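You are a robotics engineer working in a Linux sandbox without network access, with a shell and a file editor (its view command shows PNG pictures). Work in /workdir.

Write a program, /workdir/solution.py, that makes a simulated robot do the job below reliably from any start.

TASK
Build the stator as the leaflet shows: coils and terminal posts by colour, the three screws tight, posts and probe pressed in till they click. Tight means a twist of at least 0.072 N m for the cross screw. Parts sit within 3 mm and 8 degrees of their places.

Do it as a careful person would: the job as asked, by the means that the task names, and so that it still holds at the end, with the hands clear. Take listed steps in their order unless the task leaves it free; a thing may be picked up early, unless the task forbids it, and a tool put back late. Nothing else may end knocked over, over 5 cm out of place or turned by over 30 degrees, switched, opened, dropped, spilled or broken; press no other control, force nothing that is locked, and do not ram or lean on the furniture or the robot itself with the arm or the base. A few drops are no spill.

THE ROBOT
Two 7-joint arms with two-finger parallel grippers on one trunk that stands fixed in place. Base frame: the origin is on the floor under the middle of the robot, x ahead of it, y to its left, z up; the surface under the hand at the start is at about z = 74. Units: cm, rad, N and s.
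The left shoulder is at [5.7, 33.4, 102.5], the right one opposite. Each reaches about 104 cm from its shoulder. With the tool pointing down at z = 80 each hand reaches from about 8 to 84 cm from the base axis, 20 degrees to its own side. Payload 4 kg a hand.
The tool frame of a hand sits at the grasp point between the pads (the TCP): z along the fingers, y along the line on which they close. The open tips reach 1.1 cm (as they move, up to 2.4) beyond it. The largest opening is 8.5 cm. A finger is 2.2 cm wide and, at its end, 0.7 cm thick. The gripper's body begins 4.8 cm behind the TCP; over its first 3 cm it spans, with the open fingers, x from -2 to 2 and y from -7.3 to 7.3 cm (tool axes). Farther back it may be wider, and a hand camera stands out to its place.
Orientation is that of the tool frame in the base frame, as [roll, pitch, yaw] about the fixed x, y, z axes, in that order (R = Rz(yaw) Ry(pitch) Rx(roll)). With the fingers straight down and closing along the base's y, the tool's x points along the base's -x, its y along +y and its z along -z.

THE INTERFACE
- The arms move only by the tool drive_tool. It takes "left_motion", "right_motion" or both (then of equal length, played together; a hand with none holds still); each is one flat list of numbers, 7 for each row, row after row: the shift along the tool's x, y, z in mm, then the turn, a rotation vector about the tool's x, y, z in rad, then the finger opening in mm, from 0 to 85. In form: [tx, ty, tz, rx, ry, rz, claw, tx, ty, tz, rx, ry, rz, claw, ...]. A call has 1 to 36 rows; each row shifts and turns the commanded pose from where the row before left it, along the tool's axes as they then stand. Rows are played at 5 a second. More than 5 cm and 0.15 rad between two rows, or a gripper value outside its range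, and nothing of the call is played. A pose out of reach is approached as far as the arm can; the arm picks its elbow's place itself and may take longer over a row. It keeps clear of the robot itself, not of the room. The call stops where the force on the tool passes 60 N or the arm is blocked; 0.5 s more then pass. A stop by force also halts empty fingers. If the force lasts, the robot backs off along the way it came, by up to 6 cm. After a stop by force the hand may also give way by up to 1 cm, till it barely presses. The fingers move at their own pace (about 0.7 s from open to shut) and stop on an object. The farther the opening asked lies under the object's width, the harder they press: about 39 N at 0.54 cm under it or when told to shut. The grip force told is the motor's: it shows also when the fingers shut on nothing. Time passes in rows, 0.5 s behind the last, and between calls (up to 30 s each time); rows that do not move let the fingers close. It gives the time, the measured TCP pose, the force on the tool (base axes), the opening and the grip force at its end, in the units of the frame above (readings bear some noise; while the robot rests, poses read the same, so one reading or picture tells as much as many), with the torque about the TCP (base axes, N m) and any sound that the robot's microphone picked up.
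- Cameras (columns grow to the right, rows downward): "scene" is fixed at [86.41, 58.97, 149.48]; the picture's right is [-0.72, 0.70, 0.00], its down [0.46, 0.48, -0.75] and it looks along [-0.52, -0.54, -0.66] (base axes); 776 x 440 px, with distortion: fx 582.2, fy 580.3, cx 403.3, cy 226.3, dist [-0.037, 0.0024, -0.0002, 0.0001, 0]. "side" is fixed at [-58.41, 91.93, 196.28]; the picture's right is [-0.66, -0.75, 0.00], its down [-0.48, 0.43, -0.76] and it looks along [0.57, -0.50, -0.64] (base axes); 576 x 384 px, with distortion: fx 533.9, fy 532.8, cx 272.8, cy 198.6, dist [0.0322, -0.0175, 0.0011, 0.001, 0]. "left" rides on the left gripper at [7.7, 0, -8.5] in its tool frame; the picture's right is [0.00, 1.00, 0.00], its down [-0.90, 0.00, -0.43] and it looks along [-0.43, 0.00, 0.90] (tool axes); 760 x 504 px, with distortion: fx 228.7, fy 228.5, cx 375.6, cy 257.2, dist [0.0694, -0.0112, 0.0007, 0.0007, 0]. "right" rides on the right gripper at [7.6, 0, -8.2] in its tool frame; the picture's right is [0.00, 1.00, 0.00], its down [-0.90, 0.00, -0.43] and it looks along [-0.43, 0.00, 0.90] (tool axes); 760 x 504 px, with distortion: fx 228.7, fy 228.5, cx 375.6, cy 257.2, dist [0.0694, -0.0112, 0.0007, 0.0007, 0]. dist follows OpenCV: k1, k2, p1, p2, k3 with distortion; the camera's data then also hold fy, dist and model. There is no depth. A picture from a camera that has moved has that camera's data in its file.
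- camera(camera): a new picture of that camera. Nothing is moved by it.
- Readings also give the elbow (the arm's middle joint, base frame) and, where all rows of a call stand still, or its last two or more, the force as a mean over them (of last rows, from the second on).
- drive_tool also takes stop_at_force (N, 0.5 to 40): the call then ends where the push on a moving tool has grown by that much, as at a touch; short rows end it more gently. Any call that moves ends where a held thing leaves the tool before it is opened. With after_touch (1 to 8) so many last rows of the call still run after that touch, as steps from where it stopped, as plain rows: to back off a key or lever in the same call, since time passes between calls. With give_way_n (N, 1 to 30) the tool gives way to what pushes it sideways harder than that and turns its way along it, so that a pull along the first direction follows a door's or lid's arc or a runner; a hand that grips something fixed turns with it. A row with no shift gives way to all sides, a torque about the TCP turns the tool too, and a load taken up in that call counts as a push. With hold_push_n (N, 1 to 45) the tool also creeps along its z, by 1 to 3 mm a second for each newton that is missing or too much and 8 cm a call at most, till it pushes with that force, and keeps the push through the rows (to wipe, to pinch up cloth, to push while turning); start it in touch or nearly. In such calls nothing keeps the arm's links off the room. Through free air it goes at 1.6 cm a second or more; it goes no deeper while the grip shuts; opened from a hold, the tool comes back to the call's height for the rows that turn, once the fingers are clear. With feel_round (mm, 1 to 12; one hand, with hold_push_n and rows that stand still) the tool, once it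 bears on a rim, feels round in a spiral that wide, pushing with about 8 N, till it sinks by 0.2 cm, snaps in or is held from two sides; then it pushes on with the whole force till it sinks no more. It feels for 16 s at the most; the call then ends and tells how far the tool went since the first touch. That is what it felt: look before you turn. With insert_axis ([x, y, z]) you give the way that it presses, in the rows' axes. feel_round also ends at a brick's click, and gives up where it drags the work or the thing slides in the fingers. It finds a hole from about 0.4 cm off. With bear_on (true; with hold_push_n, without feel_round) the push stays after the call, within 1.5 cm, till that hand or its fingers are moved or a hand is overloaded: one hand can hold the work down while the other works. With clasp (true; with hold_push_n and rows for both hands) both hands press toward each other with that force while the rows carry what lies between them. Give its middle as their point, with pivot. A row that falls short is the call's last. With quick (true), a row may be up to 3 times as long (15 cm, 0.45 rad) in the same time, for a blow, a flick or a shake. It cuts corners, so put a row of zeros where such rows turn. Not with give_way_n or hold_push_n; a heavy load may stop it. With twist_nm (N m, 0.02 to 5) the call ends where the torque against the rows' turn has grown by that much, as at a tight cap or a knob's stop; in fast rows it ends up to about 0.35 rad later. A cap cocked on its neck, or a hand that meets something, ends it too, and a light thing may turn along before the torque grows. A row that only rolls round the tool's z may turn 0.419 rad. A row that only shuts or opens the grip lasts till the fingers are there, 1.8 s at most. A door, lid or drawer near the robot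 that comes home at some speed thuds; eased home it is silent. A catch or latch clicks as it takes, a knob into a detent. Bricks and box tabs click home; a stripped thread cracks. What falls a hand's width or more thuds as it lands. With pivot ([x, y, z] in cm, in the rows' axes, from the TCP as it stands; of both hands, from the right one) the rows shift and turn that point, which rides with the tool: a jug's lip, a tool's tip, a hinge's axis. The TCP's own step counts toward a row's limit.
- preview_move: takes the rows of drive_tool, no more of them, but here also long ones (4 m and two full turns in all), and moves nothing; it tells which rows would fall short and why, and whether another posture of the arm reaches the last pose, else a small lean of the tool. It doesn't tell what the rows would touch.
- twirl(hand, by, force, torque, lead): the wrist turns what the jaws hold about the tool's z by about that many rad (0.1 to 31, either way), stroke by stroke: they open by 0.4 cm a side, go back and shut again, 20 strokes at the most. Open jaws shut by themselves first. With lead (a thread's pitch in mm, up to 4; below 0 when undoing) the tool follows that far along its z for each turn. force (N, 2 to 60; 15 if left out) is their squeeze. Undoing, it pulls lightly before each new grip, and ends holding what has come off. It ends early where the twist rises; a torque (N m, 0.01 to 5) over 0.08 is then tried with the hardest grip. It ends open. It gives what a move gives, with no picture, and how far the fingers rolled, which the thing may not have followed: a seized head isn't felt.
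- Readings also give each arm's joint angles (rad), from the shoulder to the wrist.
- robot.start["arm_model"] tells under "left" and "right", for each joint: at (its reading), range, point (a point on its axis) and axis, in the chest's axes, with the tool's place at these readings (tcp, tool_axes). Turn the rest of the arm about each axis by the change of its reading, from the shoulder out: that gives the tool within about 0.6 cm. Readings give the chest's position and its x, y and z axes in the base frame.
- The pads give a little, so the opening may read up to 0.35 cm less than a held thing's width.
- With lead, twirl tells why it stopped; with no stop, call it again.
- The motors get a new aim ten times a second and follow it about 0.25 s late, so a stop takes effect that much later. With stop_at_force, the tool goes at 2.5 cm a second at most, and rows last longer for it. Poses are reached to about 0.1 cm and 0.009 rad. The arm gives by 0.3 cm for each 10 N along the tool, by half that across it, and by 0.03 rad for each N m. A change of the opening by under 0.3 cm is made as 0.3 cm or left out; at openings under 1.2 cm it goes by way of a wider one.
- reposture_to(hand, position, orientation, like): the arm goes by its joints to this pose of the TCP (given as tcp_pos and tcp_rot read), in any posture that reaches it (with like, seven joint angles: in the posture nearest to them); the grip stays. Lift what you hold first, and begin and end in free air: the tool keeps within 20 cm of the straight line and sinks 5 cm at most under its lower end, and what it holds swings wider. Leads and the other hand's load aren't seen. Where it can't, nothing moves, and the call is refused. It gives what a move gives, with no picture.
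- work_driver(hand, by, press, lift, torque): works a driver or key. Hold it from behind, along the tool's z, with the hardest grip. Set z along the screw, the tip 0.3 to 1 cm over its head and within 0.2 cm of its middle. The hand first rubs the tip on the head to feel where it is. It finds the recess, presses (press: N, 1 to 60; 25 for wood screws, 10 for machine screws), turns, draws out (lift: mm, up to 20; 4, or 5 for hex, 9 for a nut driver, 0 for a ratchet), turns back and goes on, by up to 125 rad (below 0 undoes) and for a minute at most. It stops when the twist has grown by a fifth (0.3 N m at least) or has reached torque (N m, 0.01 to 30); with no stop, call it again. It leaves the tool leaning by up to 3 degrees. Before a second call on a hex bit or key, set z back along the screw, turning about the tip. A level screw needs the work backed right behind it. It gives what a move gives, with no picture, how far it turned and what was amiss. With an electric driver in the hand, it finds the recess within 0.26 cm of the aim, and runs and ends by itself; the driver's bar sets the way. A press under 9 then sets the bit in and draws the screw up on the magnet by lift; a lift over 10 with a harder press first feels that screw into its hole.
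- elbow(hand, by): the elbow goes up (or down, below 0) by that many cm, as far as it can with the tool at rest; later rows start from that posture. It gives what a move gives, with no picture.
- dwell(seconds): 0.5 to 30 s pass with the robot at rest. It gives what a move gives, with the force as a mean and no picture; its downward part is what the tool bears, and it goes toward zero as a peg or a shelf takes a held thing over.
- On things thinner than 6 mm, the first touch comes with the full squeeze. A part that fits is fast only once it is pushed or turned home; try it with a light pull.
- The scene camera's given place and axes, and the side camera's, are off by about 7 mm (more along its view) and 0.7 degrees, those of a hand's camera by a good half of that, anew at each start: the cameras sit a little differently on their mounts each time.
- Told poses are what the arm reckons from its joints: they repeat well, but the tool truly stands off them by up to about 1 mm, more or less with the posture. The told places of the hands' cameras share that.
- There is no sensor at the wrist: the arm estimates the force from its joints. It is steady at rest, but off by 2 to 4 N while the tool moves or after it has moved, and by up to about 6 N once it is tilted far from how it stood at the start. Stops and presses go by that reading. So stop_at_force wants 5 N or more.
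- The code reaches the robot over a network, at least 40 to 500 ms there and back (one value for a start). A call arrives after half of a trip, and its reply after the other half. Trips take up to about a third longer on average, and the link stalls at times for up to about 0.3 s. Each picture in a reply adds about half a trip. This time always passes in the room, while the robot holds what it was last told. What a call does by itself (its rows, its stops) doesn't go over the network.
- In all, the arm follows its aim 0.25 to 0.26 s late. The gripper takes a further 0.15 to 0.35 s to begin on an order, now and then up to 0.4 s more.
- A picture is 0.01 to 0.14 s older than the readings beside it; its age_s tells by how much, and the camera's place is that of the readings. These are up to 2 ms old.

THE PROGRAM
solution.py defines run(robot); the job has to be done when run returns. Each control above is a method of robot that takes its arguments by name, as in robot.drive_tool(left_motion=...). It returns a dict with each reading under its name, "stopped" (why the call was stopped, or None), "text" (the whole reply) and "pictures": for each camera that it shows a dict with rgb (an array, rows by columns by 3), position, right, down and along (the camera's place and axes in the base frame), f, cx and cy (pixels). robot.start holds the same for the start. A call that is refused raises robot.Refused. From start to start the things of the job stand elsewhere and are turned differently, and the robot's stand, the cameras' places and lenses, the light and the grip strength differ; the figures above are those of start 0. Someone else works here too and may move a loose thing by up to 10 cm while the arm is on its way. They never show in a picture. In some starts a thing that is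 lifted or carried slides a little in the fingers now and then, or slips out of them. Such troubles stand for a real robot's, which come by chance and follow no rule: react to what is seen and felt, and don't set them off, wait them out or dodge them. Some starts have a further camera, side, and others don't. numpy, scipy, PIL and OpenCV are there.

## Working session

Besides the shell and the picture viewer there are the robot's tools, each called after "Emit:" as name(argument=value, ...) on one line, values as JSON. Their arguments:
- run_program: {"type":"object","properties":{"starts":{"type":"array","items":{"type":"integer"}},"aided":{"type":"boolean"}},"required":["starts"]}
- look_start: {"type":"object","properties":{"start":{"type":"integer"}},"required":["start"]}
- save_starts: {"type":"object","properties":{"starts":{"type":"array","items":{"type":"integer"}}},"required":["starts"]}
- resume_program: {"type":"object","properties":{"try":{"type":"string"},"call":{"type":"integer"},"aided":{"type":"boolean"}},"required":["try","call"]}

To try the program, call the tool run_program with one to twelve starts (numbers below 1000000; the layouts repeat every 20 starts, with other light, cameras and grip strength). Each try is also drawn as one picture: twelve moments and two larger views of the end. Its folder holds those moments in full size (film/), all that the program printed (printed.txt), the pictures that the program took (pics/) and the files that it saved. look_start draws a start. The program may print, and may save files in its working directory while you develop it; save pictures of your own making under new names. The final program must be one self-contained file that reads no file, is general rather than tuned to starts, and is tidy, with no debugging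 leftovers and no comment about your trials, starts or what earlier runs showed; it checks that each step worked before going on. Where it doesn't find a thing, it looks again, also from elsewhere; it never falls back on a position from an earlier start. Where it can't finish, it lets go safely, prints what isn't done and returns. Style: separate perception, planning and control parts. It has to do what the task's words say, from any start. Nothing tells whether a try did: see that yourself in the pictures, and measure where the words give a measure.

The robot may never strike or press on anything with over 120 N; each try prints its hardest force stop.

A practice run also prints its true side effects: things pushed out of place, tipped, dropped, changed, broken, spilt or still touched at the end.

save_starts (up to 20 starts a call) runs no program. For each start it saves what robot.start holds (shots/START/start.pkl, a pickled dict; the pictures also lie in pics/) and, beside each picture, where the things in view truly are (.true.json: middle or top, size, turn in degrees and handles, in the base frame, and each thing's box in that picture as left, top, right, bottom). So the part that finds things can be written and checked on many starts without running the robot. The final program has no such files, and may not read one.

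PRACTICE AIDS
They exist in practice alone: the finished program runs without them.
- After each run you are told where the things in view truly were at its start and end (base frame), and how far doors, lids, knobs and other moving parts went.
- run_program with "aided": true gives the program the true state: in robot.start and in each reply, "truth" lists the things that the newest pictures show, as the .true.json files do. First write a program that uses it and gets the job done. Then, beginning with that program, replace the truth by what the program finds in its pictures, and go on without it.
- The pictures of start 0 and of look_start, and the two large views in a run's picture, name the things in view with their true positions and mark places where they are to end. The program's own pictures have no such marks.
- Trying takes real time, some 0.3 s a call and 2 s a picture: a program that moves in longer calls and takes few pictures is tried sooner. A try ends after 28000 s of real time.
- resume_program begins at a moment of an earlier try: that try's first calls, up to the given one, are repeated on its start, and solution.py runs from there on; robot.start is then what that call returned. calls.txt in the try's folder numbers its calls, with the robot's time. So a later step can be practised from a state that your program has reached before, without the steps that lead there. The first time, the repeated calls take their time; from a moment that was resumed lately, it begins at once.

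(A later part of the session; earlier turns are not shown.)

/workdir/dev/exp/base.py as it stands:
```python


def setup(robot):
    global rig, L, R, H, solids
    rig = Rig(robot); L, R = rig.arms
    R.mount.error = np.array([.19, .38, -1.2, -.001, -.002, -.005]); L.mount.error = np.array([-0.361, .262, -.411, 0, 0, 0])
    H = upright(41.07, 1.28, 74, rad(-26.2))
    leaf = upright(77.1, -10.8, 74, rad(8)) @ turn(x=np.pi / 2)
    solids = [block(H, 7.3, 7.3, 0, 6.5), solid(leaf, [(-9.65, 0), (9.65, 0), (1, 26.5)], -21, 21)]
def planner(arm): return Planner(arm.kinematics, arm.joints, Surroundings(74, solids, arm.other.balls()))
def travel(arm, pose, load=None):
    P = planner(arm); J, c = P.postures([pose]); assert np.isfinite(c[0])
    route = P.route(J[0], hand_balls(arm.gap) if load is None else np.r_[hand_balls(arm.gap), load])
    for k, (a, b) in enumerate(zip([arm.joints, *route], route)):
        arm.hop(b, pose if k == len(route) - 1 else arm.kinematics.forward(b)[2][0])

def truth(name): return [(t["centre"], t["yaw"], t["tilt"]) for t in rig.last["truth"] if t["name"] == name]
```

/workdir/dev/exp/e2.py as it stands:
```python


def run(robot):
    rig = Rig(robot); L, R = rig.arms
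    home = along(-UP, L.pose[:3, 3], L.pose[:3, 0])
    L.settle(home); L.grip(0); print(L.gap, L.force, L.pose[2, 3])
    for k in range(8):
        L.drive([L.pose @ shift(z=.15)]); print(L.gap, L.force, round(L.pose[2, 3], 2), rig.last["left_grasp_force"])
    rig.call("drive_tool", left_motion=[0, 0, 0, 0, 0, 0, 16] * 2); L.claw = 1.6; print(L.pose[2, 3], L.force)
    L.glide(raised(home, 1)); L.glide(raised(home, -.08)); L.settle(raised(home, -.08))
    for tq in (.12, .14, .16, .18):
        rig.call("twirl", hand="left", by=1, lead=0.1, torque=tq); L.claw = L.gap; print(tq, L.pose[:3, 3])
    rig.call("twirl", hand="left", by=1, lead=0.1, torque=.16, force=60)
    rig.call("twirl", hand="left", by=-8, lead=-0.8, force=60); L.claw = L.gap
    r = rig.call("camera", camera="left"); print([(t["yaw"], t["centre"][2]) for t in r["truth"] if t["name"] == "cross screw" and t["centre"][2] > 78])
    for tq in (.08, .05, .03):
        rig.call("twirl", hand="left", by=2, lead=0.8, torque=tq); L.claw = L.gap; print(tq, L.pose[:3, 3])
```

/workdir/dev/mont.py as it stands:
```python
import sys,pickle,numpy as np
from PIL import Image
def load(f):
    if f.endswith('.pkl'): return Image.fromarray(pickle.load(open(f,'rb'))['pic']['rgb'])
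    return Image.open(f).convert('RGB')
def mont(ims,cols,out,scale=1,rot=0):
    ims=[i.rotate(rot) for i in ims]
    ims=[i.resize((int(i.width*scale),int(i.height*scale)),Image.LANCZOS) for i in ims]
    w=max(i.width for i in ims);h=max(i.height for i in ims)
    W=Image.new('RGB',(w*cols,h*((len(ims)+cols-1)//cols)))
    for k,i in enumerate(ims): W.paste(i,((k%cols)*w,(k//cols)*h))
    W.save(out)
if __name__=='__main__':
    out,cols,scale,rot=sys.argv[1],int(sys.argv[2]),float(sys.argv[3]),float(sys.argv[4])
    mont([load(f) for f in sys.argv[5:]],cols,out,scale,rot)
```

```bash
cd /workdir && cat src/40_control.py src/50_job.py
```

```text
# ======================================================================================
# Control: the arms' moves
# ======================================================================================

class Rig:
    """The robot's two arms, kept up to date with every reply."""

    def __init__(self, robot):
        self.robot = robot
        chest = frame(np.array(robot.start["chest axes"]).T, robot.start["chest position"])
        self.left, self.right = (Arm(self, name, Kinematics(robot.start["arm_model"][name], chest))
                                 for name in ("left", "right"))
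        self.arms = (self.left, self.right)
        for arm in self.arms:
            arm.note(robot.start)
            arm.claw = min(arm.gap, WIDEST)

    def call(self, control, **arguments):
        reply = getattr(self.robot, control)(**arguments)
        for arm in self.arms:
            arm.note(reply)
        return reply


class Arm:
    def __init__(self, rig, name, kinematics):
        self.rig, self.name, self.kinematics, self.mount = rig, name, kinematics, Mount()
        self.pose = self.joints = self.force = self.gap = self.claw = None
        self.load = None

    @property
    def other(self):
        return self.rig.right if self is self.rig.left else self.rig.left

    def note(self, reply):
        def reading(key):
            return np.array(reply[f"{self.name}_{key}"], float)

        if f"{self.name}_tcp_pos" in reply:
            self.pose = frame(Rotation.from_euler("xyz", reading("tcp_rot")).as_matrix(), reading("tcp_pos"))
            self.joints, self.force = reading("joint angles"), reading("ft_force")
            self.gap = float(reading("finger_gap"))

    @property
    def held(self):
        """The load, whose own pose is kept in the tool frame, in the base frame."""
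        return Thing(self.load.kind, self.pose @ self.load.pose)

    def tool_for(self, pose):
        """The tool's pose that brings the load to a pose."""
        return pose @ inverse(self.load.pose)

    def cover(self):
        """Balls that cover the hand and its load, in the tool frame."""
        loads = [place_balls(self.load.pose, self.load.kind.balls)[0]] if self.load else []
        return np.concatenate([hand_balls(self.gap)] + loads)

    def balls(self):
        return np.r_[self.kinematics.column, self.kinematics.links(self.joints)[0],
                     place_balls(self.pose, self.cover())[0]]

    def look(self):
        picture = self.rig.call("camera", camera=self.name)["pictures"][self.name]
        view = View(picture, self.pose, self.gap, self.mount)
        return view.behind(placed(self.other.pose, hand_solids(self.other.gap)))

    def drive(self, poses, claw=None, **options):
        """Passes through poses, a row for each. Gives the last reply."""
        if claw is not None:
            self.claw = float(np.clip(claw, 0, WIDEST))
        rows = [[*(10 * (inverse(a) @ b)[:3, 3]), *rotation_between(a, b), 10 * self.claw]
                for a, b in zip([self.pose] + poses, poses)]
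        for first in range(0, len(rows), 36):
            motion = [float(value) for row in rows[first:first + 36] for value in row]
            reply = self.rig.call("drive_tool", **{self.name + "_motion": motion}, **options)
            if reply["stopped"]:
                break
        return reply

    def glide(self, goal, pace=3.0, claw=None, **options):
        """Goes in a straight line, by at most pace in a row."""
        length, angle = apart(self.pose, goal)
        return self.drive(between(self.pose, goal, int(max(length / pace, angle / 0.12)) + 1), claw, **options)

    def settle(self, goal, tolerance=0.06):
        """Takes out what is left between the tool's pose and a goal in free air."""
        for _ in range(2):
            length, angle = apart(self.pose, goal)
            if length < tolerance and angle < 0.012:
                break
            self.glide(goal, 1.0)

    def grip(self, claw):
        """Moves the fingers alone and gives the opening that they come to."""
        self.drive([self.pose] * 2, claw)
        return self.gap

    def hop(self, joints, goal):
        """Goes by the joints to a planned posture, whose tool pose is the goal."""
        with warnings.catch_warnings():
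            warnings.simplefilter("ignore")
            angles = Rotation.from_matrix(goal[:3, :3]).as_euler("xyz")
        return self.rig.call("reposture_to", hand=self.name, position=goal[:3, 3].tolist(),
                             orientation=angles.tolist(), like=joints.tolist())


class Mover:
    """Takes the arms about the bench without touching anything."""

    def __init__(self, rig, scene):
        self.rig, self.scene = rig, scene

    def planner(self, arm, without=None, alone=True):
        """Alone, it plans as if the other arm had made way."""
        balls = arm.other.kinematics.column if alone else arm.other.balls()
        solids = self.scene.solids(without) + self.scene.unseen()
        return Planner(arm.kinematics, arm.joints, Surroundings(self.scene.bench, solids, balls))

    def park(self, arm):
        pose = shift(34, 47 * np.sign(arm.kinematics.shoulder[1]), 105) @ frame(DOWN)
        if distance(arm.pose[:3, 3], pose[:3, 3]) > 5:
            poses = [pose @ turn(z=yaw) for yaw in np.arange(8) * np.pi / 4]
            postures, costs = self.planner(arm).postures(poses)
            self.travel(arm, poses[np.argmin(costs)], postures[np.argmin(costs)])

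    def send(self, arm, pose, posture=None):
        """Travels once the other arm has made way."""
        self.park(arm.other)
        self.travel(arm, pose, posture)

    def travel(self, arm, pose, posture=None):
        """Goes to a pose, straight where that is near and clear, else by the joints."""
        barred = []
        for _ in range(8):
            planner = self.planner(arm, alone=False)
            if posture is None:
                postures, costs = planner.postures([pose])
                if not np.isfinite(costs[0]):
                    break
                posture = postures[0]
            near = apart(arm.pose, pose)[0] < 12 and np.abs(posture - arm.joints).max() < 0.5
            route = planner.route(posture, arm.cover(), barred)
            if (near or route is None) and planner.glide_end(arm.pose, pose, arm.cover()) is not None:
                return self.unhindered(arm.glide(pose))
            if route is None:
                route = planner.route(posture, arm.cover(), barred, 1.0)
            if route is None:
                break
            try:
                for joints, goal in zip(route, [*arm.kinematics.forward(route)[2][:-1], pose]):
                    hop = arm.joints, joints
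                    self.unhindered(arm.hop(joints, goal))
                return None
            except self.rig.robot.Refused:
                barred.append(hop)
        raise Setback(f"the {arm.name} arm finds no way")

    @staticmethod
    def unhindered(reply):
        if reply["stopped"]:
            raise Setback("a move was stopped: " + reply["stopped"])


# ======================================================================================
# The job
# ======================================================================================

SURVEY = ((38, 12), (62, 12), (62, 42), (36, 45))


class Job:
    def __init__(self, robot):
        self.rig, self.scene = Rig(robot), Scene()
        self.mover = Mover(self.rig, self.scene)

    # ---- Looking ----

    def survey(self):
        """Looks over the bench with both hands' cameras and calibrates them."""
        views = []
        for arm in self.rig.arms:
            arm.glide(raised(arm.pose, max(105 - arm.pose[2, 3], 0)), claw=2.0)
        for arm, side in zip(self.rig.arms, (1, -1)):
            for x, y in SURVEY:
                self.mover.send(arm, shift(x, side * y, 105) @ frame(DOWN))
                views.append(arm.look())
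            calibrate_colours(views[-4:])
            calibrate_by_pads(views[-4::2])
        self.scene.find_leaflet(views)
        self.scene.take_in(views, BIG_TO_SMALL)
        housing = self.find(HOUSING)[0]
        for arm in self.rig.arms[::-1]:
            views = []
            for _, pose, posture in views_all_round(self.mover.planner(arm), housing.middle + 4 * UP, 12):
                self.mover.send(arm, pose, posture)
                views.append(arm.look())
            housing.pose = calibrate_by_housing(views, housing.pose)
            note("calibrated", arm.name, arm.mount.error, housing.pose[:3, 3], np.degrees(yaw_of(housing.pose)), len(views))
        self.scene.bench = housing.pose[2, 3]

    def find(self, kind):
        things = self.scene.loose(kind)
        if not things:
            raise Setback(f"no {kind.name} is to be seen")
        return things

    # ---- Picking and placing ----

    def plan(self, things, grasps, goals, into=None):
        """The best transfer of one of some things to one of some goals, by either arm."""
        return cheapest(plan_transfer(arm, self.mover.planner(arm, thing), self.mover.planner(arm, into or thing),
                                      thing, grasps, goals) for arm in self.rig.arms for thing in things)

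    def pick(self, arm, thing, grasp, posture):
        """Takes a thing up. Gives False, with the hand empty, if it isn't where it was planned to be."""
        planned = thing.pose @ grasp.tool
        arm.grip(grasp.opening)
        self.mover.send(arm, raised(planned, HOVER), posture)
        if not self.scene.check(arm.look(), thing):
            return False
        tool = thing.pose @ grasp.tool
        length, angle = apart(planned, tool)
        note("pick", thing.kind.name, arm.name, thing.middle, round(thing.score, 2), np.round([length, angle], 2))
        if length > 2 or angle > 0.3:
            return False
        arm.glide(raised(tool, HOVER - 1))
        stopped = arm.glide(raised(tool, 0.8 * grasp.low), 1.0, stop_at_force=9)["stopped"]
        if grasp.low and not stopped:
            arm.settle(raised(tool, 0.8))
            arm.glide(raised(tool, -0.7), 0.15, stop_at_force=6)
            note("touch", (arm.pose - tool)[:3, 3], arm.force)
            stopped = arm.pose[2, 3] > tool[2, 3] + 0.3
            if not stopped:
                tool = raised(tool, arm.pose[2, 3] + 0.1 - tool[2, 3])
        if stopped:
            arm.glide(raised(tool, HOVER))
            raise Setback(f"the fingers met something beside the {thing.kind.name}")
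        arm.settle(tool)
        offset = (inverse(tool) @ arm.pose)[:3, 3]
        gap = arm.grip(grasp.width - 0.8)
        note("gripped", gap, offset, arm.force)
        if abs(gap + 0.1 - grasp.width) > 0.3:
            arm.grip(grasp.opening)
            arm.glide(raised(tool, HOVER))
            raise Setback(f"the {thing.kind.name} wasn't gripped properly")
        self.scene.things.remove(thing)
        arm.load = Thing(thing.kind, shift(-offset[0], 0, -offset[2]) @ inverse(grasp.tool))
        self.scene.carried.append(arm.load)
        arm.glide(raised(arm.pose, HOVER), 2.0)
        return True

    def let_go(self, arm, opening):
        load, held = arm.load, arm.held
        arm.grip(opening)
        arm.load = None
        self.scene.carried.remove(load)
        return held

    def put_down(self, arm, pose, posture=None):
        """Sets the load down on the bench."""
        tool = arm.tool_for(pose)
        self.mover.send(arm, raised(tool, HOVER), posture)
        arm.glide(raised(tool, 1.5), 2.0)
        arm.glide(tool, 0.4, stop_at_force=6)
        self.scene.things.append(Thing(self.let_go(arm, arm.gap + 1.0).kind, pose, views=4))
        arm.glide(raised(tool, HOVER))

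    def bring(self, kind, grasps, seats):
        """Gets a part and holds it above one of its seats, by way of the bench if one arm can't reach both."""
        for _ in range(6):
            things, housing = self.find(kind), self.scene.housing
            plan = self.plan(things, grasps, [housing.pose @ seat for seat in seats], housing)
            spots = None if plan else self.relay_spots(things[0])
            plan = plan or self.plan(things, grasps, spots)
            if not plan:
                raise Setback(f"the {kind.name} is out of reach")
            if not self.pick(plan.arm, plan.thing, plan.grasp, plan.first):
                continue
            if spots:
                self.put_down(plan.arm, spots[plan.goal], plan.last)
                continue
            self.mover.send(plan.arm, raised(plan.arm.tool_for(housing.pose @ seats[plan.goal]), HOVER), plan.last)
            return plan.arm, seats[plan.goal]
        raise Setback(f"the {kind.name} couldn't be picked up")

    def relay_spots(self, thing):
        """Poses for a thing on free bench where both arms reach well."""
        spots = self.scene.free_spots(thing.kind.pattern.size + 1.5)
        reach = np.max([distance(spots, arm.kinematics.shoulder) for arm in self.rig.arms], 0)
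        return [shift(*(spot - thing.middle) * [1, 1, 0]) @ thing.pose for spot in spots[np.argsort(np.abs(reach - 52))[:4]]]

    # ---- Coils and ring ----

    def set_in(self, arm, seat, bias):
        """Lowers the load from above its seat into it and lets go."""
        kind = arm.load.kind
        view = arm.look()
        held = in_fingers([view], kind, view.tool, arm.load.pose, [0.12, 0.05, 0.05, 0.01, 0.02, 0.01])
        d = inverse(arm.load.pose) @ held.pose
        old = self.scene.housing.pose
        ok = self.scene.check_housing(view.behind(arm.held.solids))
        note("in hand", held.share, apply(held.pose, kind.middle) - arm.load.middle, rotation_between(arm.load.pose, held.pose) * 57.3, "housing", ok, (self.scene.housing.pose - old)[:3, 3])
        arm.load.pose = held.pose
        tool = arm.tool_for(self.scene.housing.pose @ seat @ bias)
        arm.glide(raised(tool, HOVER - 1))
        if kind is RING:
            arm.glide(raised(tool, 1.6), 1.5)
            arm.settle(raised(tool, 1.6))
        else:
            arm.settle(raised(tool, HOVER - 1))
        reply = arm.glide(raised(tool, -0.3), 0.6 if kind is not RING else .25, stop_at_force=8)
        note("lowered", (arm.pose - tool)[:3, 3], arm.force)
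        self.let_go(arm, arm.gap + 0.5)
        note("let go", arm.gap, arm.force)
        arm.glide(raised(tool, HOVER), 2.0)
        view = arm.look()
        self.scene.check_housing(view)
        result = fit([view], kind.outline, self.scene.housing.pose @ seat, [0.3, 0.3, 0.3, 0.03, 0.03, 0.05], pivot=shift(*apply(self.scene.housing.pose @ seat, kind.middle)))
        d = inverse(self.scene.housing.pose @ seat) @ result.pose
        note("seated", result.share, apply(d, kind.middle) - kind.middle, rotation_between(np.eye(4), d) * 57.3)
        self.scene.fitted.append(Thing(kind, seat))

    def fit_coil(self, colour):
        seats = [upright(0, 0, COIL_SEAT, angle) for angle in POCKETS[colour]]
        seats = [seat for seat in seats if not any(np.allclose(seat, part.pose) for part in self.scene.fitted)]
        self.set_in(*self.bring(COILS[colour], COIL_GRASPS, seats), shift(x=-0.1))

    def fit_ring(self):
        self.set_in(*self.bring(RING, RING_GRASPS, [shift(z=PILLAR_TOP)]), np.eye(4))

    # ---- Pegs ----

    def meeting_spots(self):
        spots = np.array([(x, y, self.scene.bench + z) for x in (32, 41, 50) for y in (-22, -11, 0, 11, 22)
                          for z in (11, 16, 21)])
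        risk = ramp(distance(spots, self.scene.housing.middle), 20, 10) + ramp(self.scene.on_bench(spots, 9), 0.8, 0.3)
        return np.c_[spots, 1.5 * risk + 0.04 * (spots[:, 2] - self.scene.bench)]

    def hand_over(self, giver, taker, grasp, tool):
        """The taker, which waits short of the tool pose, takes the giver's load by a grasp."""
        if taker.glide(tool, 0.6, stop_at_force=7)["stopped"]:
            raise Setback("the hands met")
        taker.settle(tool)
        held = giver.held
        gap = taker.grip(grasp.width - 0.8)
        note("taker gap", gap, taker.force, giver.force)
        if abs(gap + 0.1 - grasp.width) > 0.3:
            raise Setback("the handover failed")
        pose = inverse(taker.pose) @ held.pose
        pose[1, 3] = 0
        giver.grip(giver.gap + 1.2)
        taker.load, giver.load = giver.load, None
        taker.load.pose = pose
        giver.glide(giver.pose @ shift(z=-BACK_OFF), 1.5)

    def take_by_head(self, kind, seat):
        """Gets a peg into the hand that can bring it to a seat, held by its head."""
        peg, housing = kind.peg, self.scene.housing
        for _ in range(6):
            thing = self.find(kind)[0]
            options = []
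            for arm, lean in itertools.product(self.rig.arms, (0,) if kind is SCREWDRIVER else rad([0, 10, -10, 20, -20])):
                head = head_grasp(peg, lean)
                cost = plan_upright(self.mover.planner(arm), housing.pose @ seat, head, head.width + 0.6, HOVER)[0] + head.cost
                if not np.isfinite(cost):
                    continue
                if thing.stands:
                    more, pose, posture = plan_upright(self.mover.planner(arm, thing), thing.pose, head, head.opening, HOVER)
                    grasp = Grasp(inverse(thing.pose) @ pose @ head.tool, head.width, head.opening)
                    options.append((cost + more, arm, head, grasp, posture))
                else:
                    grasps = waist_grasps(thing, arm.other.kinematics.shoulder)
                    postures, costs = self.mover.planner(arm.other, thing).descents([thing.pose @ g.tool for g in grasps], [g.opening for g in grasps], HOVER)
                    costs += [g.cost for g in grasps]
                    options.append((cost + costs.min(), arm, head, grasps[np.argmin(costs)], postures[np.argmin(costs)]))
            cost, taker, head, grasp, posture = min(options, key=lambda option: option[0])
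            if not np.isfinite(cost):
                raise Setback("needs a relay")
            if thing.stands:
                if self.pick(taker, thing, grasp, posture):
                    return taker
                continue
            giver = taker.other
            if not self.pick(giver, thing, grasp, posture):
                continue
            waist = Grasp(inverse(giver.load.pose), grasp.width, grasp.opening)
            meeting = plan_meeting(self.mover.planner(giver), self.mover.planner(taker), kind, waist, head, self.meeting_spots())
            note("meeting", meeting.level_tool[:3, 3], meeting.level_tool[:3, 2], meeting.level_tool[2, 0], meeting.level_posture)
            self.mover.send(giver, meeting.level_tool, meeting.level_posture)
            taker.grip(head.opening)
            tool = shift(*(giver.held.middle - apply(meeting.level_tool @ giver.load.pose, kind.middle))) @ meeting.head_tool
            self.mover.travel(taker, raised(tool, BACK_OFF), meeting.head_posture)
            giver.look(); taker.look()
            self.hand_over(giver, taker, head, tool)
            giver.look(); taker.look()
            return taker
        raise Setback(f"the {kind.name} couldn't be picked up")

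    def insert(self, kind, seat, depth):
        """Puts a peg's tip into its hole."""
        arm = self.take_by_head(kind, seat)
        grasp = Grasp(inverse(arm.load.pose), arm.gap, arm.gap)
        self.mover.park(arm.other)
        _, pose, posture = plan_upright(self.mover.planner(arm), self.scene.housing.pose @ seat, grasp, arm.gap + 0.6, 4)
        seat = inverse(self.scene.housing.pose) @ pose
        self.mover.send(arm, raised(arm.tool_for(pose), depth + 2.5), posture)
        view = arm.look()
        held = in_fingers([view], kind, view.tool, arm.load.pose, [0.1, 0.03, 0.07, 0.01, 0.03, 0.01])
        old = self.scene.housing.pose
        ok = self.scene.check_housing(view.behind(arm.held.solids))
        note("in hand", held.share, (held.pose - arm.load.pose)[:3, 3], rotation_between(arm.load.pose, held.pose) * 57.3, "housing", ok, (self.scene.housing.pose - old)[:3, 3])
        tool = arm.tool_for(self.scene.housing.pose @ seat)
        arm.glide(raised(tool, depth + 0.5), 1.0)
        arm.settle(raised(tool, depth + 0.5))
        arm.look()
        arm.glide(raised(tool, -0.3), 0.15, stop_at_force=6)
        note("inserted", (arm.pose - tool)[:3, 3], arm.force)
        if arm.pose[2, 3] - tool[2, 3] > depth - 0.25:
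            self.rig.call("drive_tool", **{arm.name + "_motion": [0, 0, 0, 0, 0, 0, 10 * arm.claw] * 3}, hold_push_n=8, feel_round=4)
            note("felt", (arm.pose - tool)[:3, 3], arm.force)
        return arm, tool

    def fit_screw(self):
        angle = EARS[SCREWS.count - self.scene.wanted(SCREWS)]
        seat = shift(*polar(EAR_CIRCLE, angle, PILLAR_TOP - 0.3))
        arm, tool = self.insert(SCREWS, seat, RING_TOP + 0.3)
        self.let_go(arm, arm.gap + 0.6)
        arm.glide(raised(tool, 5), 1.5)
        self.scene.fitted.append(Thing(SCREWS, seat))
        arm.look()

    def press_in(self, kind, seat, depth):
        arm, tool = self.insert(kind, seat, depth)
        for force in (15, 25, 35):
            reply = arm.glide(raised(tool, -2.0), 0.15, stop_at_force=force)
            note("pressed", (arm.pose - tool)[:3, 3], arm.force)
            if "click" in reply["text"]:
                break
        self.let_go(arm, arm.gap + 0.6)
        arm.glide(raised(tool, 5), 1.5)
        self.scene.fitted.append(Thing(kind, seat))
        arm.look()


def run(robot):
    job = Job(robot)
    restore(job) or job.survey()
    for colour in POCKETS:
        while job.scene.wanted(COILS[colour]):
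            job.fit_coil(colour); checkpoint(job)
    while job.scene.wanted(RING):
        job.fit_ring(); checkpoint(job)
    while job.scene.wanted(SCREWS):
        job.fit_screw(); checkpoint(job)
    for colour, angle in SOCKETS.items():
        if job.scene.wanted(TERMINALS[colour]):
            job.press_in(TERMINALS[colour], shift(*polar(SOCKET_CIRCLE, angle, PILLAR_TOP + SOCKET_TOP - 0.9)), 0.9); checkpoint(job)
    job.press_in(SENSOR, shift(*(PROBE_HOLE - 2.4 * UP)), 2.4); checkpoint(job)
```

```bash
cd /workdir && cat dev/build.py dev/hooks.py dev/lib.py; ls runs | tail -50
```

```text
"""build.py dev [extra.py ...] [cp=runs/X/cp_N.pkl] | final: writes solution.py"""
import sys,glob,base64,zlib
mode=sys.argv[1]
files=sorted(glob.glob('/workdir/src/*.py'))
if mode=='dev': files+=['/workdir/dev/hooks.py']+[a for a in sys.argv[2:] if a.endswith('.py')]
text=''.join(open(f).read() for f in files)
for a in sys.argv[2:]:
    if a.startswith('cp='): text+='_STATE = %r\n'%base64.b64encode(zlib.compress(open(a[3:],'rb').read()))
compile(text,'solution.py','exec')
open('/workdir/solution.py','w').write(text)
print(len(text.splitlines()),'lines')


import pickle as _pickle
np.set_printoptions(precision=2, suppress=True, linewidth=200)
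_count = [0, 0, 0.0]
_log = open("log.txt", "w", buffering=1)
def note(*a): print(f"[{_count[1]} t={_count[2]:.0f} v{_count[0]}]", *a, file=_log)
_call = Rig.call
def _logged(self, control, **arguments):
    try:
        reply = _call(self, control, **arguments)
    except self.robot.Refused as e:
        note(f"   {control} REFUSED {e}", arguments.get("hand"), np.array(arguments.get("like", [])))
        raise
    _count[1] += 1; _count[2] = reply.get("clock") or _count[2]
    self.last = reply
    extra = [l for l in reply["text"].splitlines() if l.strip() and not re.match(r"(clock|left_|right_|chest|(left|right) joints allow)", l)]
    extra = [l for l in extra if not reply["stopped"] or reply["stopped"] not in l]
    if control != "camera" and (reply["stopped"] or extra):
        note(f"   {control}: {str(reply['stopped']).split('; the commanded')[0]} | {' '.join(extra)[:420]}")
    return reply
Rig.call = _logged
_look = Arm.look
def _saving(self):
    view = _look(self)
    _count[0] += 1
    r = self.rig.last
    pic = dict(r["pictures"][self.name])
    pic["rgb"] = cv2.imencode(".png", pic["rgb"])[1]
    hands = [(view.tool, view.gap), (self.other.pose, self.other.gap)]
    _pickle.dump(dict(pic=pic, hands=hands, error=self.mount.error.copy(), gains=self.mount.gains, truth=r.get("truth"), arm=self.name, joints=[a.joints for a in self.rig.arms], call=_count[1]), open(f"v{_count[0]:03d}.pkl", "wb"))
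    return view
Arm.look = _saving
_KINDS = {k.name: k for k in [LEAFLET, *BIG_TO_SMALL]}
_STATE = None
def _plain(t): return t and {**t.__dict__, "kind": t.kind.name}
def _thing(d): return d and Thing(**{**d, "kind": _KINDS[d["kind"]]})
def checkpoint(job, tag=""):
    sc = job.scene
    state = dict(things=[_plain(t) for t in sc.things], fitted=[_plain(t) for t in sc.fitted], bare=np.packbits(sc.bare), bench=sc.bench, count=_count[:],
                 arms=[dict(error=a.mount.error, gains=a.mount.gains, readings=a.mount.readings[-8:], load=_plain(a.load), claw=a.claw) for a in job.rig.arms],
                 extra={k: v for k, v in job.__dict__.items() if k not in ("rig", "scene", "mover") and "Kind" not in repr(v)})
    _pickle.dump(state, open(f"cp_{_count[1]}.pkl", "wb"))
    note("CHECKPOINT", tag)
def restore(job):
    if not _STATE: return False
    import base64, zlib
    state = _pickle.loads(zlib.decompress(base64.b64decode(_STATE))); sc = job.scene
    sc.things, sc.fitted = [[_thing(d) for d in state[k]] for k in ("things", "fitted")]
    sc.bare = np.unpackbits(state["bare"])[:sc.bare.size].reshape(sc.bare.shape).astype(bool); sc.bench = state["bench"]
    _count[1:] = state["count"][1:]
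    job.__dict__.update(state["extra"])
    for a, d in zip(job.rig.arms, state["arms"]):
        a.mount.error, a.mount.gains, a.mount.readings, a.load, a.claw = d["error"], d["gains"], d["readings"], _thing(d["load"]), d["claw"]
        if a.load: sc.carried.append(a.load)
    return True
import glob,pickle,json,sys,time
sys.path.insert(0,'/workdir/dev')
for _f in sorted(glob.glob('/workdir/src/*.py')): exec(compile(open(_f).read(),_f,'exec'),globals())
from PIL import Image
from mont import mont
np.set_printoptions(precision=3,suppress=True,linewidth=170)
def ld(f): return pickle.load(open(f,'rb'))
def start_view(s,n):
    st=ld(f'/workdir/shots/{s}/start.pkl')
    tool=frame(Rotation.from_euler('xyz',st[n+'_tcp_rot']).as_matrix(),st[n+'_tcp_pos'])
    return View(st['pictures'][n],tool,st[n+'_finger_gap'],Mount())
def start_truth(s):
    seen={}
    for f in sorted(glob.glob(f'/workdir/shots/{s}/pics/*.true.json')):
        for t in json.load(open(f))['things']: seen[(t['name'],tuple(t['centre']))]=t
    return list(seen.values())
def old_view(f,mount):
    d=ld(f); return View(d['pic'],frame(d['R'],d['p']),d['gap'],mount)
def overlay(view,points,size=500,pad=10,window=None,colours=None,r=1.2):
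    """points: list of arrays of world points"""
    uvs=[view.project(p) for p in points]
    if window is None:
        al=np.concatenate(uvs); lo=al.min(0)-pad;hi=al.max(0)+pad
    else: lo,hi=np.array(window[:2],float),np.array(window[2:],float)
    s=size/max(hi-lo); wh=np.ceil((hi-lo)*s).astype(int) if window is not None else (size,size)
    if window is None: lo=(lo+hi)/2-size/s/2
    im=cv2.warpAffine(np.clip(view.image,0,255).astype(np.uint8),np.array([[s,0,-lo[0]*s],[0,s,-lo[1]*s]]),tuple(map(int,wh)),flags=cv2.INTER_CUBIC)
    cols=colours or [(255,0,255),(0,255,255),(255,128,0),(0,0,0),(255,255,255),(255,0,0),(0,0,255)]
    for k,uv in enumerate(uvs):
        for p in (uv-lo)*s:
            if np.abs(p).max()<5000: cv2.circle(im,(int(p[0]*16),int(p[1]*16)),int(r*16),cols[k%len(cols)],-1,cv2.LINE_AA,4)
    return Image.fromarray(im)
def outline_points(view,outline,pose):
    e=outline(apply(inverse(pose),view.eye));p=apply(pose,e.points);return p[view.sees(p)]
def pattern_points(pattern,pose): return [apply(pose,p) for _,p in pattern.marks]
def run_dir(n): return sorted(glob.glob(f'/workdir/runs/{n:03d}_*'))[0] if isinstance(n,int) else n
def saved_view(run,k,error=None):
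    d=ld(f'{run_dir(run)}/v{k:03d}.pkl');pic=dict(d['pic']);pic['rgb']=cv2.imdecode(pic['rgb'],1)
    m=Mount();m.gains=d.get('gains',m.gains);m.error=d['error'] if error is None else np.array(error,float)
    v=View(pic,*d["hands"][0],m).behind(placed(d["hands"][1][0],hand_solids(d["hands"][1][1])));v.hands=d["hands"];v.truth=d['truth'];v.arm=d['arm'];return v
def crop(v,window=(230,120,530,380),size=450): return overlay(v,[],size,window=window)
SURVEYS={int(d.split('start')[1]):d for d in glob.glob('/workdir/runs/02[01]_start*')}
def survey(s,calibrated=True):
    vs=[saved_view(SURVEYS[s],k) for k in range(1,9)]
    for g in (vs[:4],vs[4:]):
        m=Mount()
        for v in g: v.mount=m
        if calibrated:
            calibrate_colours(g);calibrate_by_pads(g[::2])
    return vs
def all_truth(vs):
    return list({(t['name'],tuple(t['centre'])):t for v in vs for t in v.truth}.values())
def scatter(groups,title,size=330,lim=(0,1,0,1)):
    im=np.full((size,size,3),255,np.uint8)
    for t in np.linspace(0,1,11):
        cv2.line(im,(int(t*(size-1)),0),(int(t*(size-1)),size),(225,225,225));cv2.line(im,(0,int(t*(size-1))),(size,int(t*(size-1))),(225,225,225))
    for pts,c in groups:
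        for x,y in pts: cv2.circle(im,(int((x-lim[0])/(lim[1]-lim[0])*(size-1)),int((1-(y-lim[2])/(lim[3]-lim[2]))*(size-1))),2,c,-1)
    cv2.putText(im,title,(5,15),0,.5,(0,0,0));cv2.rectangle(im,(0,0),(size-1,size-1),(0,0,0));return Image.fromarray(im)
004_start0
005_start0
006_start0
007_start0
008_start0
009_start0
010_start0
011_start0
012_start0
013_start0
014_start0
015_start0
016_start0
017_start0
018_start0
019_start0
020_start0
020_start1
020_start2
020_start3
020_start4
020_start5
021_start10
021_start11
021_start12
021_start13
021_start15
021_start16
021_start17
021_start18
021_start19
021_start6
021_start8
021_start9
022_start0
022_start16
022_start3
023_start1
023_start14
023_start16
023_start19
023_start2
023_start3
023_start4
023_start5
023_start6
023_start7
024_start0
024_start1
024_start7
```

```bash
cd /workdir && tail -22 runs/024_start0/log.txt | cut -c1-330; echo; tail -14 runs/024_start7/log.txt | cut -c1-330; echo; tail -22 runs/024_start1/log.txt | cut -c1-330; ls runs/024_start0 | head -80; ls dev/exp
```

```text
[126 t=282 v29] CHECKPOINT 
[130 t=291 v30] pick blue coil left [33.42 44.4  77.1 ] 0.94 [0.38 0.02]
[133 t=297 v30] gripped 2.79 [-0.04  0.   -0.02] [ 1.1 -1.1  1.3]
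[137 t=308 v31] in hand 0.47870127342559476 [ 0.03  0.02 -0.01] [ 0.67 -0.13 -0.17] housing True [-0.09 -0.02  0.08]
[141 t=314 v31] lowered [ 0.05 -0.03 -0.05] [ 1.2 -2.4  6. ]
[142 t=316 v31] let go 3.33 [-0.3 -1.6  1.9]
[144 t=318 v32] seated 0.8175023047478643 [-0.09 -0.09  0.16] [ 0.24  0.27 -0.12]
[144 t=318 v32] CHECKPOINT 
[147 t=322 v33] pick ring left [ 32.89 -24.68  74.08] 0.9 [0.25 0.  ]
[152 t=330 v33] gripped 1.87 [ 0.03 -0.08  0.08] [ 0.1 -2.2  2.3]
[155 t=335 v34] in hand 0.7657907014232067 [-0.02  0.02 -0.03] [ 0.32 -0.68 -0.33] housing True [-0.03  0.    0.01]
[160 t=342 v34] lowered [ 0.01  0.   -0.07] [-0.3 -1.8  6.5]
[161 t=343 v34] let go 2.31 [ 0.5 -1.9  2.9]
[163 t=344 v35] seated 0.7833917066033619 [-0.07  0.04 -0.08] [-0.1   0.31  0.19]
[163 t=344 v35] CHECKPOINT 
[166 t=349 v36] pick screw left [ 39.75 -12.34  74.43] 0.72 [0.42 0.12]
[169 t=357 v36]    drive_tool: stopped in row 11 (left hand): the force on the tool changed by as much as was asked | 
[169 t=357 v36] touch [ 0.04 -0.03 -0.19] [ 1.3 -0.6  1. ]
[171 t=359 v36]    drive_tool: stopped in row 1 (left hand): the force on the tool passed its limit at 60 N (the readings are from after the stop) | stops so far: 1, the hardest at 60 N
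[171 t=359 v36] gripped 0.0 [ 0.02  0.03 -0.02] [-0.4 -1.5  4.3]
[172 t=360 v36]    drive_tool: None | stops so far: 1, the hardest at 60 N
[173 t=362 v36]    drive_tool: None | stops so far: 1, the hardest at 60 N

[139 t=288 v31] let go 3.33 [-1.2 -0.2 -0.2]
[141 t=289 v32] seated 0.8077160819546207 [-0.02  0.04  0.14] [-0.32  0.31  0.2 ]
[141 t=289 v32] CHECKPOINT 
[144 t=295 v33] pick ring left [ 42.38 -15.98  74.01] 0.92 [0.41 0.  ]
[148 t=301 v33] gripped 1.88 [-0.01 -0.01 -0.05] [-1.3 -1.   1.2]
[151 t=307 v34] in hand 0.8162371378011637 [-0.02 -0.04  0.01] [ 0.31 -0.53  0.  ] housing True [0.02 0.02 0.01]
[156 t=313 v34] lowered [-0.02 -0.02  0.01] [-2.3  0.7  7. ]
[157 t=315 v34] let go 2.43 [-0.9 -0.6  1.5]
[159 t=317 v35] seated 0.8657196533068633 [ 0.   -0.01  0.01] [-0.15 -0.13 -0.14]
[159 t=317 v35] CHECKPOINT 
[163 t=326 v36] pick screw right [ 61.84 -21.14  74.31] 0.83 [0.05 0.04]
[167 t=334 v36]    drive_tool: stopped in row 10 (right hand): the force on the tool changed by as much as was asked | 
[167 t=334 v36] touch [ 0.07  0.02 -0.06] [0.1 0.2 1.2]
[169 t=336 v36] gripped 0.0 [-0.02 -0.01 -0.01] [ 1.4 -1.1  4.5]

[126 t=275 v30] pick blue coil left [39.6  36.81 77.09] 0.95 [0.29 0.01]
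[130 t=282 v30] gripped 2.81 [ 0.   -0.01  0.02] [ 4.6 -0.9  1.2]
[134 t=293 v31] in hand 0.6742302516508384 [0.08 0.03 0.  ] [-0.4   0.11 -0.07] housing True [-0.04 -0.05  0.02]
[136 t=297 v31]    drive_tool: stopped in row 10 (left hand): the force on the tool changed by as much as was asked | 
[136 t=297 v31] lowered [-0.07 -0.02  2.17] [ 2.5 -0.2 -0.5]
[137 t=298 v31] let go 3.31 [1.3 0.6 0.2]
[139 t=300 v32] seated 0.2884796290607243 [-0.07 -0.13  0.08] [ 0.18 -0.08  1.67]
[139 t=300 v32] CHECKPOINT 
[142 t=303 v33] pick ring left [41.74 -7.49 74.07] 0.82 [0.26 0.01]
[147 t=311 v33] gripped 1.87 [ 0.02  0.   -0.01] [ 4.2 -0.3  1.3]
[150 t=315 v34] in hand 0.8340110206325423 [ 0.05  0.04 -0.03] [0.08 0.49 1.19] housing True [0.06 0.04 0.02]
[155 t=321 v34]    drive_tool: stopped in row 7 (left hand): the force on the tool changed by as much as was asked | 
[155 t=321 v34] lowered [ 0.01 -0.03  1.04] [ 4.2  0.3 -0.2]
[156 t=322 v34] let go 2.45 [ 3.3  1.5 -0.4]
[158 t=324 v35] seated 0.3394918701305032 [-0.05 -0.08  0.49] [ 0.38  4.1  -0.82]
[158 t=324 v35] CHECKPOINT 
[162 t=333 v36] pick screw right [ 56.71 -27.6   74.42] 0.86 [1.37 0.17]
[165 t=340 v36]    drive_tool: stopped in row 8 (right hand): the force on the tool changed by as much as was asked | 
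[165 t=340 v36] touch [ 0.05 -0.02 -0.14] [-1.   1.5  1.7]
[168 t=343 v36] gripped 0.59 [ 0.04 -0.06  0.01] [-1.1  0.8  1.1]
[169 t=345 v36] meeting [ 50.88 -13.13  85.08] [-0.38  0.91 -0.16] 0.9876883405951375 [-0.24  1.25 -0.16  1.31 -0.92  1.63  2.58]
[179 t=368 v38] taker gap 0.0 [ 2.6 -0.5  2.3] [-1.5  3.5 -1.5]
calls.txt
cp_107.pkl
cp_126.pkl
cp_144.pkl
cp_163.pkl
cp_54.pkl
cp_73.pkl
cp_89.pkl
film
film.png
log.txt
pics
printed.txt
solution.py
v001.pkl
v002.pkl
v003.pkl
v004.pkl
v005.pkl
v006.pkl
v007.pkl
v008.pkl
v009.pkl
v010.pkl
v011.pkl
v012.pkl
v013.pkl
v014.pkl
v015.pkl
v016.pkl
v017.pkl
v018.pkl
v019.pkl
v020.pkl
v021.pkl
v022.pkl
v023.pkl
v024.pkl
v025.pkl
v026.pkl
v027.pkl
v028.pkl
v029.pkl
v030.pkl
v031.pkl
v032.pkl
v033.pkl
v034.pkl
v035.pkl
v036.pkl
base.py
e1.py
e2.py
e3.py
e4.py
e5.py
```

```bash
cd /workdir && tail -15 runs/024_start0/calls.txt | cut -c1-400; for f in dev/exp/e9.py dev/exp/e4.py dev/exp/e5.py; do [ -f $f ] && (echo "== $f"; cat $f | head -70); done
```

```text
159 339.3 s drive_tool
160 341.5 s drive_tool
161 342.8 s drive_tool
162 344.4 s drive_tool
163 344.5 s camera
164 346.9 s drive_tool
165 349.1 s reposture_to
166 349.2 s camera
167 350.6 s drive_tool
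168 353.7 s drive_tool
169 356.7 s drive_tool
170 357.5 s drive_tool
171 358.8 s drive_tool
172 360.4 s drive_tool
173 361.6 s drive_tool
== dev/exp/e4.py


def run(robot):
    setup(robot)
    rng = np.random.default_rng(1); log = []
    travel(L, shift(35, 50, 105) @ frame(DOWN))
    K = R.kinematics
    while len(log) < 70:
        q = np.clip(R.joints + rng.uniform(-1, 1, 7) * [.6, .6, .5, .6, 1.2, 1.2, 1.2], K.low, K.high)
        T = K.forward(q)[2][0]
        if not (20 < T[0, 3] < 62 and -55 < T[1, 3] < 0 and 92 < T[2, 3] < 125) or abs(q[2]) > 1.2: continue
        P = planner(R)
        if not P.hop_is_clear(R.joints, q, np.r_[hand_balls(R.gap), [[-13, 0, 0, 2]]], 4): continue
        a = R.joints
        try:
            robot.reposture_to(hand="right", position=T[:3, 3].tolist(), like=q.tolist(), orientation=Rotation.from_matrix(T[:3, :3]).as_euler("xyz").tolist()); ok = 1
            rig.call("dwell", seconds=.5)
        except robot.Refused as e:
            ok = 0
        log.append((a, q, ok, R.joints))
    _pickle.dump(log, open("log.pkl", "wb"))
    print("".join(str(l[2]) for l in log))
== dev/exp/e5.py


def run(robot):
    global rig, solids
    rig = Rig(robot); solids = []
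    for arm in rig.arms:
        arm.glide(raised(arm.pose, max(105 - arm.pose[2, 3], 0)), claw=2.0)
    for arm, side in ((rig.left, 1), (rig.right, -1)):
        if side == 1: travel(rig.right, shift(36, -45, 105) @ frame(DOWN))
        for x, y in ((38, 12), (62, 12), (62, 42), (36, 45)):
            travel(arm, shift(x, side * y, 105) @ frame(DOWN)); arm.look()
```

```bash
cd /workdir && cat dev/exp/e1.py | head -80; grep -n "def \|waist" dev/exp/e2.py dev/exp/e3.py dev/exp/base.py; sed -n 1,200p dev/exp/e3.py
```

```text
def run(robot):
    rig = Rig(robot); L, R = rig.arms
    R.mount.error = np.array([.19, .38, -1.2, -.001, -.002, -.005])
    H = upright(41.07, 1.28, 74, rad(-26.2))
    leaf = upright(77.1, -10.8, 74, rad(8)) @ turn(x=np.pi / 2)
    solids = [block(H, 7.3, 7.3, 0, 6.5), solid(leaf, [(-9.65, 0), (9.65, 0), (1, 26.5)], -21, 21)]
    def planner(arm): return Planner(arm.kinematics, arm.joints, Surroundings(74, solids, arm.other.balls()))
    def travel(arm, pose):
        P = planner(arm); J, c = P.postures([pose]); assert np.isfinite(c[0])
        route = P.route(J[0], hand_balls(arm.gap)); print("route", route)
        for k, (a, b) in enumerate(zip([arm.joints, *route], route)):
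            arm.hop(a, b, pose if k == len(route) - 1 else arm.kinematics.forward(b)[2][0]); print("  hop", arm.joints - b, rig.last["clock"], _count[1])
        print("  at", np.array(apart(arm.pose, pose)))
    v = L.look()
    x, share, sure = refine([(v, pads_outline(v.gap), lambda six: inverse(v.told @ step(six)) @ v.tool, False)], [.5, .5, .8, 0, 0, 0], (12, 8, 5, 3, 2, 1.5))
    L.mount.error = x; print("left mount", x, share, sure)
    S = upright(59.23, -7.45, 74, rad(-78.3))
    grip = S @ shift(-1.15, 0, 0.06 + fingertip(0.4)) @ turn(z=np.pi) @ frame(DOWN)
    R.grip(2.0); L.grip(2.0)
    travel(R, raised(grip, 7)); R.look()
    R.glide(raised(grip, .5)); R.settle(raised(grip, .5)); R.glide(grip, .3, stop_at_force=6); print("z err", R.pose[2, 3] - grip[2, 3], R.force)
    print("gap", R.grip(0), R.force); R.look()
    grip = R.pose; R.glide(raised(grip, 8)); v = R.look(); print("gap", R.gap)
    held = inverse(grip) @ S @ lying(SCREW)
    heading = polar(1, rad(80))
    give = along(heading, (44, -14, 88)); give = give @ turn(y=-SCREW.lean)
    print("peg axis", (give @ held)[:3, 2])
    travel(R, give); R.look()
    peg = R.pose @ held
    take = along(-UP, apply(peg, [0, 0, 1.5 + fingertip(.86)]), np.cross(heading, -UP))
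    L.grip(1.6); travel(L, raised(take, 6)); L.glide(raised(take, 1), 2); L.glide(take, .5); L.settle(take); L.look(); R.look(); print(L.pose[:3, 3] - take[:3, 3], L.force, R.force)
    print("taker gap", L.grip(0), L.force, R.force); L.look(); R.look(); held = inverse(L.pose) @ peg
    R.grip(1.6); R.glide(R.pose @ shift(z=-2.5), 1); print("taker gap", L.gap); v = L.look(); w = R.look()
    f = fit([v, w], peg_outline(SCREW), peg, [.1, .1, .1, .05, .05, 0]); print("in taker", f.share, f.sureness, held, inverse(v.tool) @ f.pose)
    R.glide(R.pose @ shift(z=-12))
    travel(R, shift(35, -45, 100) @ frame(DOWN))
    hole = apply(H, polar(EAR_CIRCLE, EARS[2], PILLAR_TOP))
    goal = L.pose.copy(); goal[:3, :3] = along(-UP, hole, L.pose[:3, 0])[:3, :3]; goal[:3, 3] = hole - goal[:3, :3] @ held[:3, 3]
    L.glide(raised(goal, 5)); v = L.look()
    f = fit([v], housing_outline, H, [.3, .3, .2, .01, .01, .02]); print("housing by left", f.share, f.pose[:3, 3])
    hole = apply(f.pose, polar(EAR_CIRCLE, EARS[2], PILLAR_TOP)); goal[:3, 3] = hole - goal[:3, :3] @ held[:3, 3]
    L.glide(raised(goal, .3), 2); L.settle(raised(goal, .3)); L.look()
    L.glide(raised(goal, -1.2), .15, stop_at_force=6); print("sunk", goal[2, 3] - L.pose[2, 3], L.force); L.look()
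    for k in range(3):
        rig.call("twirl", hand="left", by=31, lead=0.7, torque=0.12); print("sunk", goal[2, 3] - L.pose[2, 3], L.force, L.gap); L.claw = L.gap; L.look()
        if rig.last["stopped"]: break
    L.glide(raised(L.pose, 4)); L.look()
dev/exp/e2.py:3:def run(robot):
dev/exp/e3.py:3:def run(robot):
dev/exp/base.py:3:def setup(robot):
dev/exp/base.py:10:def planner(arm): return Planner(arm.kinematics, arm.joints, Surroundings(74, solids, arm.other.balls()))
dev/exp/base.py:11:def travel(arm, pose, load=None):
dev/exp/base.py:17:def truth(name): return [(t["centre"], t["yaw"], t["tilt"]) for t in rig.last["truth"] if t["name"] == name]


def run(robot):
    setup(robot)
    D = along(-polar(1, rad(-17)), np.array([35.4, -41.2, 83.5]) + polar(10.2, rad(-17)))
    held = inverse(R.pose) @ D; R.claw = 0; L.claw = 1.6
    load = np.c_[apply(held, np.linspace(0, 20, 11)[:, None] * UP), np.full(11, 1.7)]
    heading = polar(1, rad(110))
    give = along(heading, (40, -15, 93))
    travel(R, give, load); R.look(); print(truth("cross screwdriver"), apply(R.pose @ held, [0, 0, 10.2]))
    peg = R.pose @ held
    take = along(-UP, apply(peg, [0, 0, 17.7]), np.cross(heading, -UP))
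    L.grip(5); travel(L, raised(take, 8)); L.look(); L.glide(take, 1.5, stop_at_force=8); L.settle(take); L.look(); R.look(); print(L.force, R.force)
    print("taker gap", L.grip(0), L.force, R.force); held = inverse(L.pose) @ peg
    R.grip(5); R.glide(R.pose @ shift(z=-5), 1.5); print("taker gap", L.gap); L.look(); print(truth("cross screwdriver"), apply(L.pose @ held, [0, 0, 10.2]))
    R.glide(shift(z=-9) @ R.pose); R.look(); R.glide(R.pose @ shift(z=-8))
    hole = apply(H, polar(EAR_CIRCLE, EARS[2], PILLAR_TOP))
    goal = along(-UP, hole, L.pose[:3, 0]); goal[:3, 3] = hole + 1.7 * UP - goal[:3, :3] @ held[:3, 3]
    L.glide(raised(L.pose, goal[2, 3] + 3 - L.pose[2, 3])); L.glide(raised(goal, 3)); L.glide(raised(goal, .6), 1); L.settle(raised(goal, .6)); L.look(); R.look()
    print(truth("cross screwdriver"), truth("cross screw"), L.pose[:3, 3])
    for k in range(3):
        rig.call("work_driver", hand="left", by=60, press=10, lift=4, torque=.2); L.look(); print(truth("cross screwdriver"), truth("cross screw"), L.pose[:3, 3], L.joints)
        if rig.last["stopped"] or True: break
```

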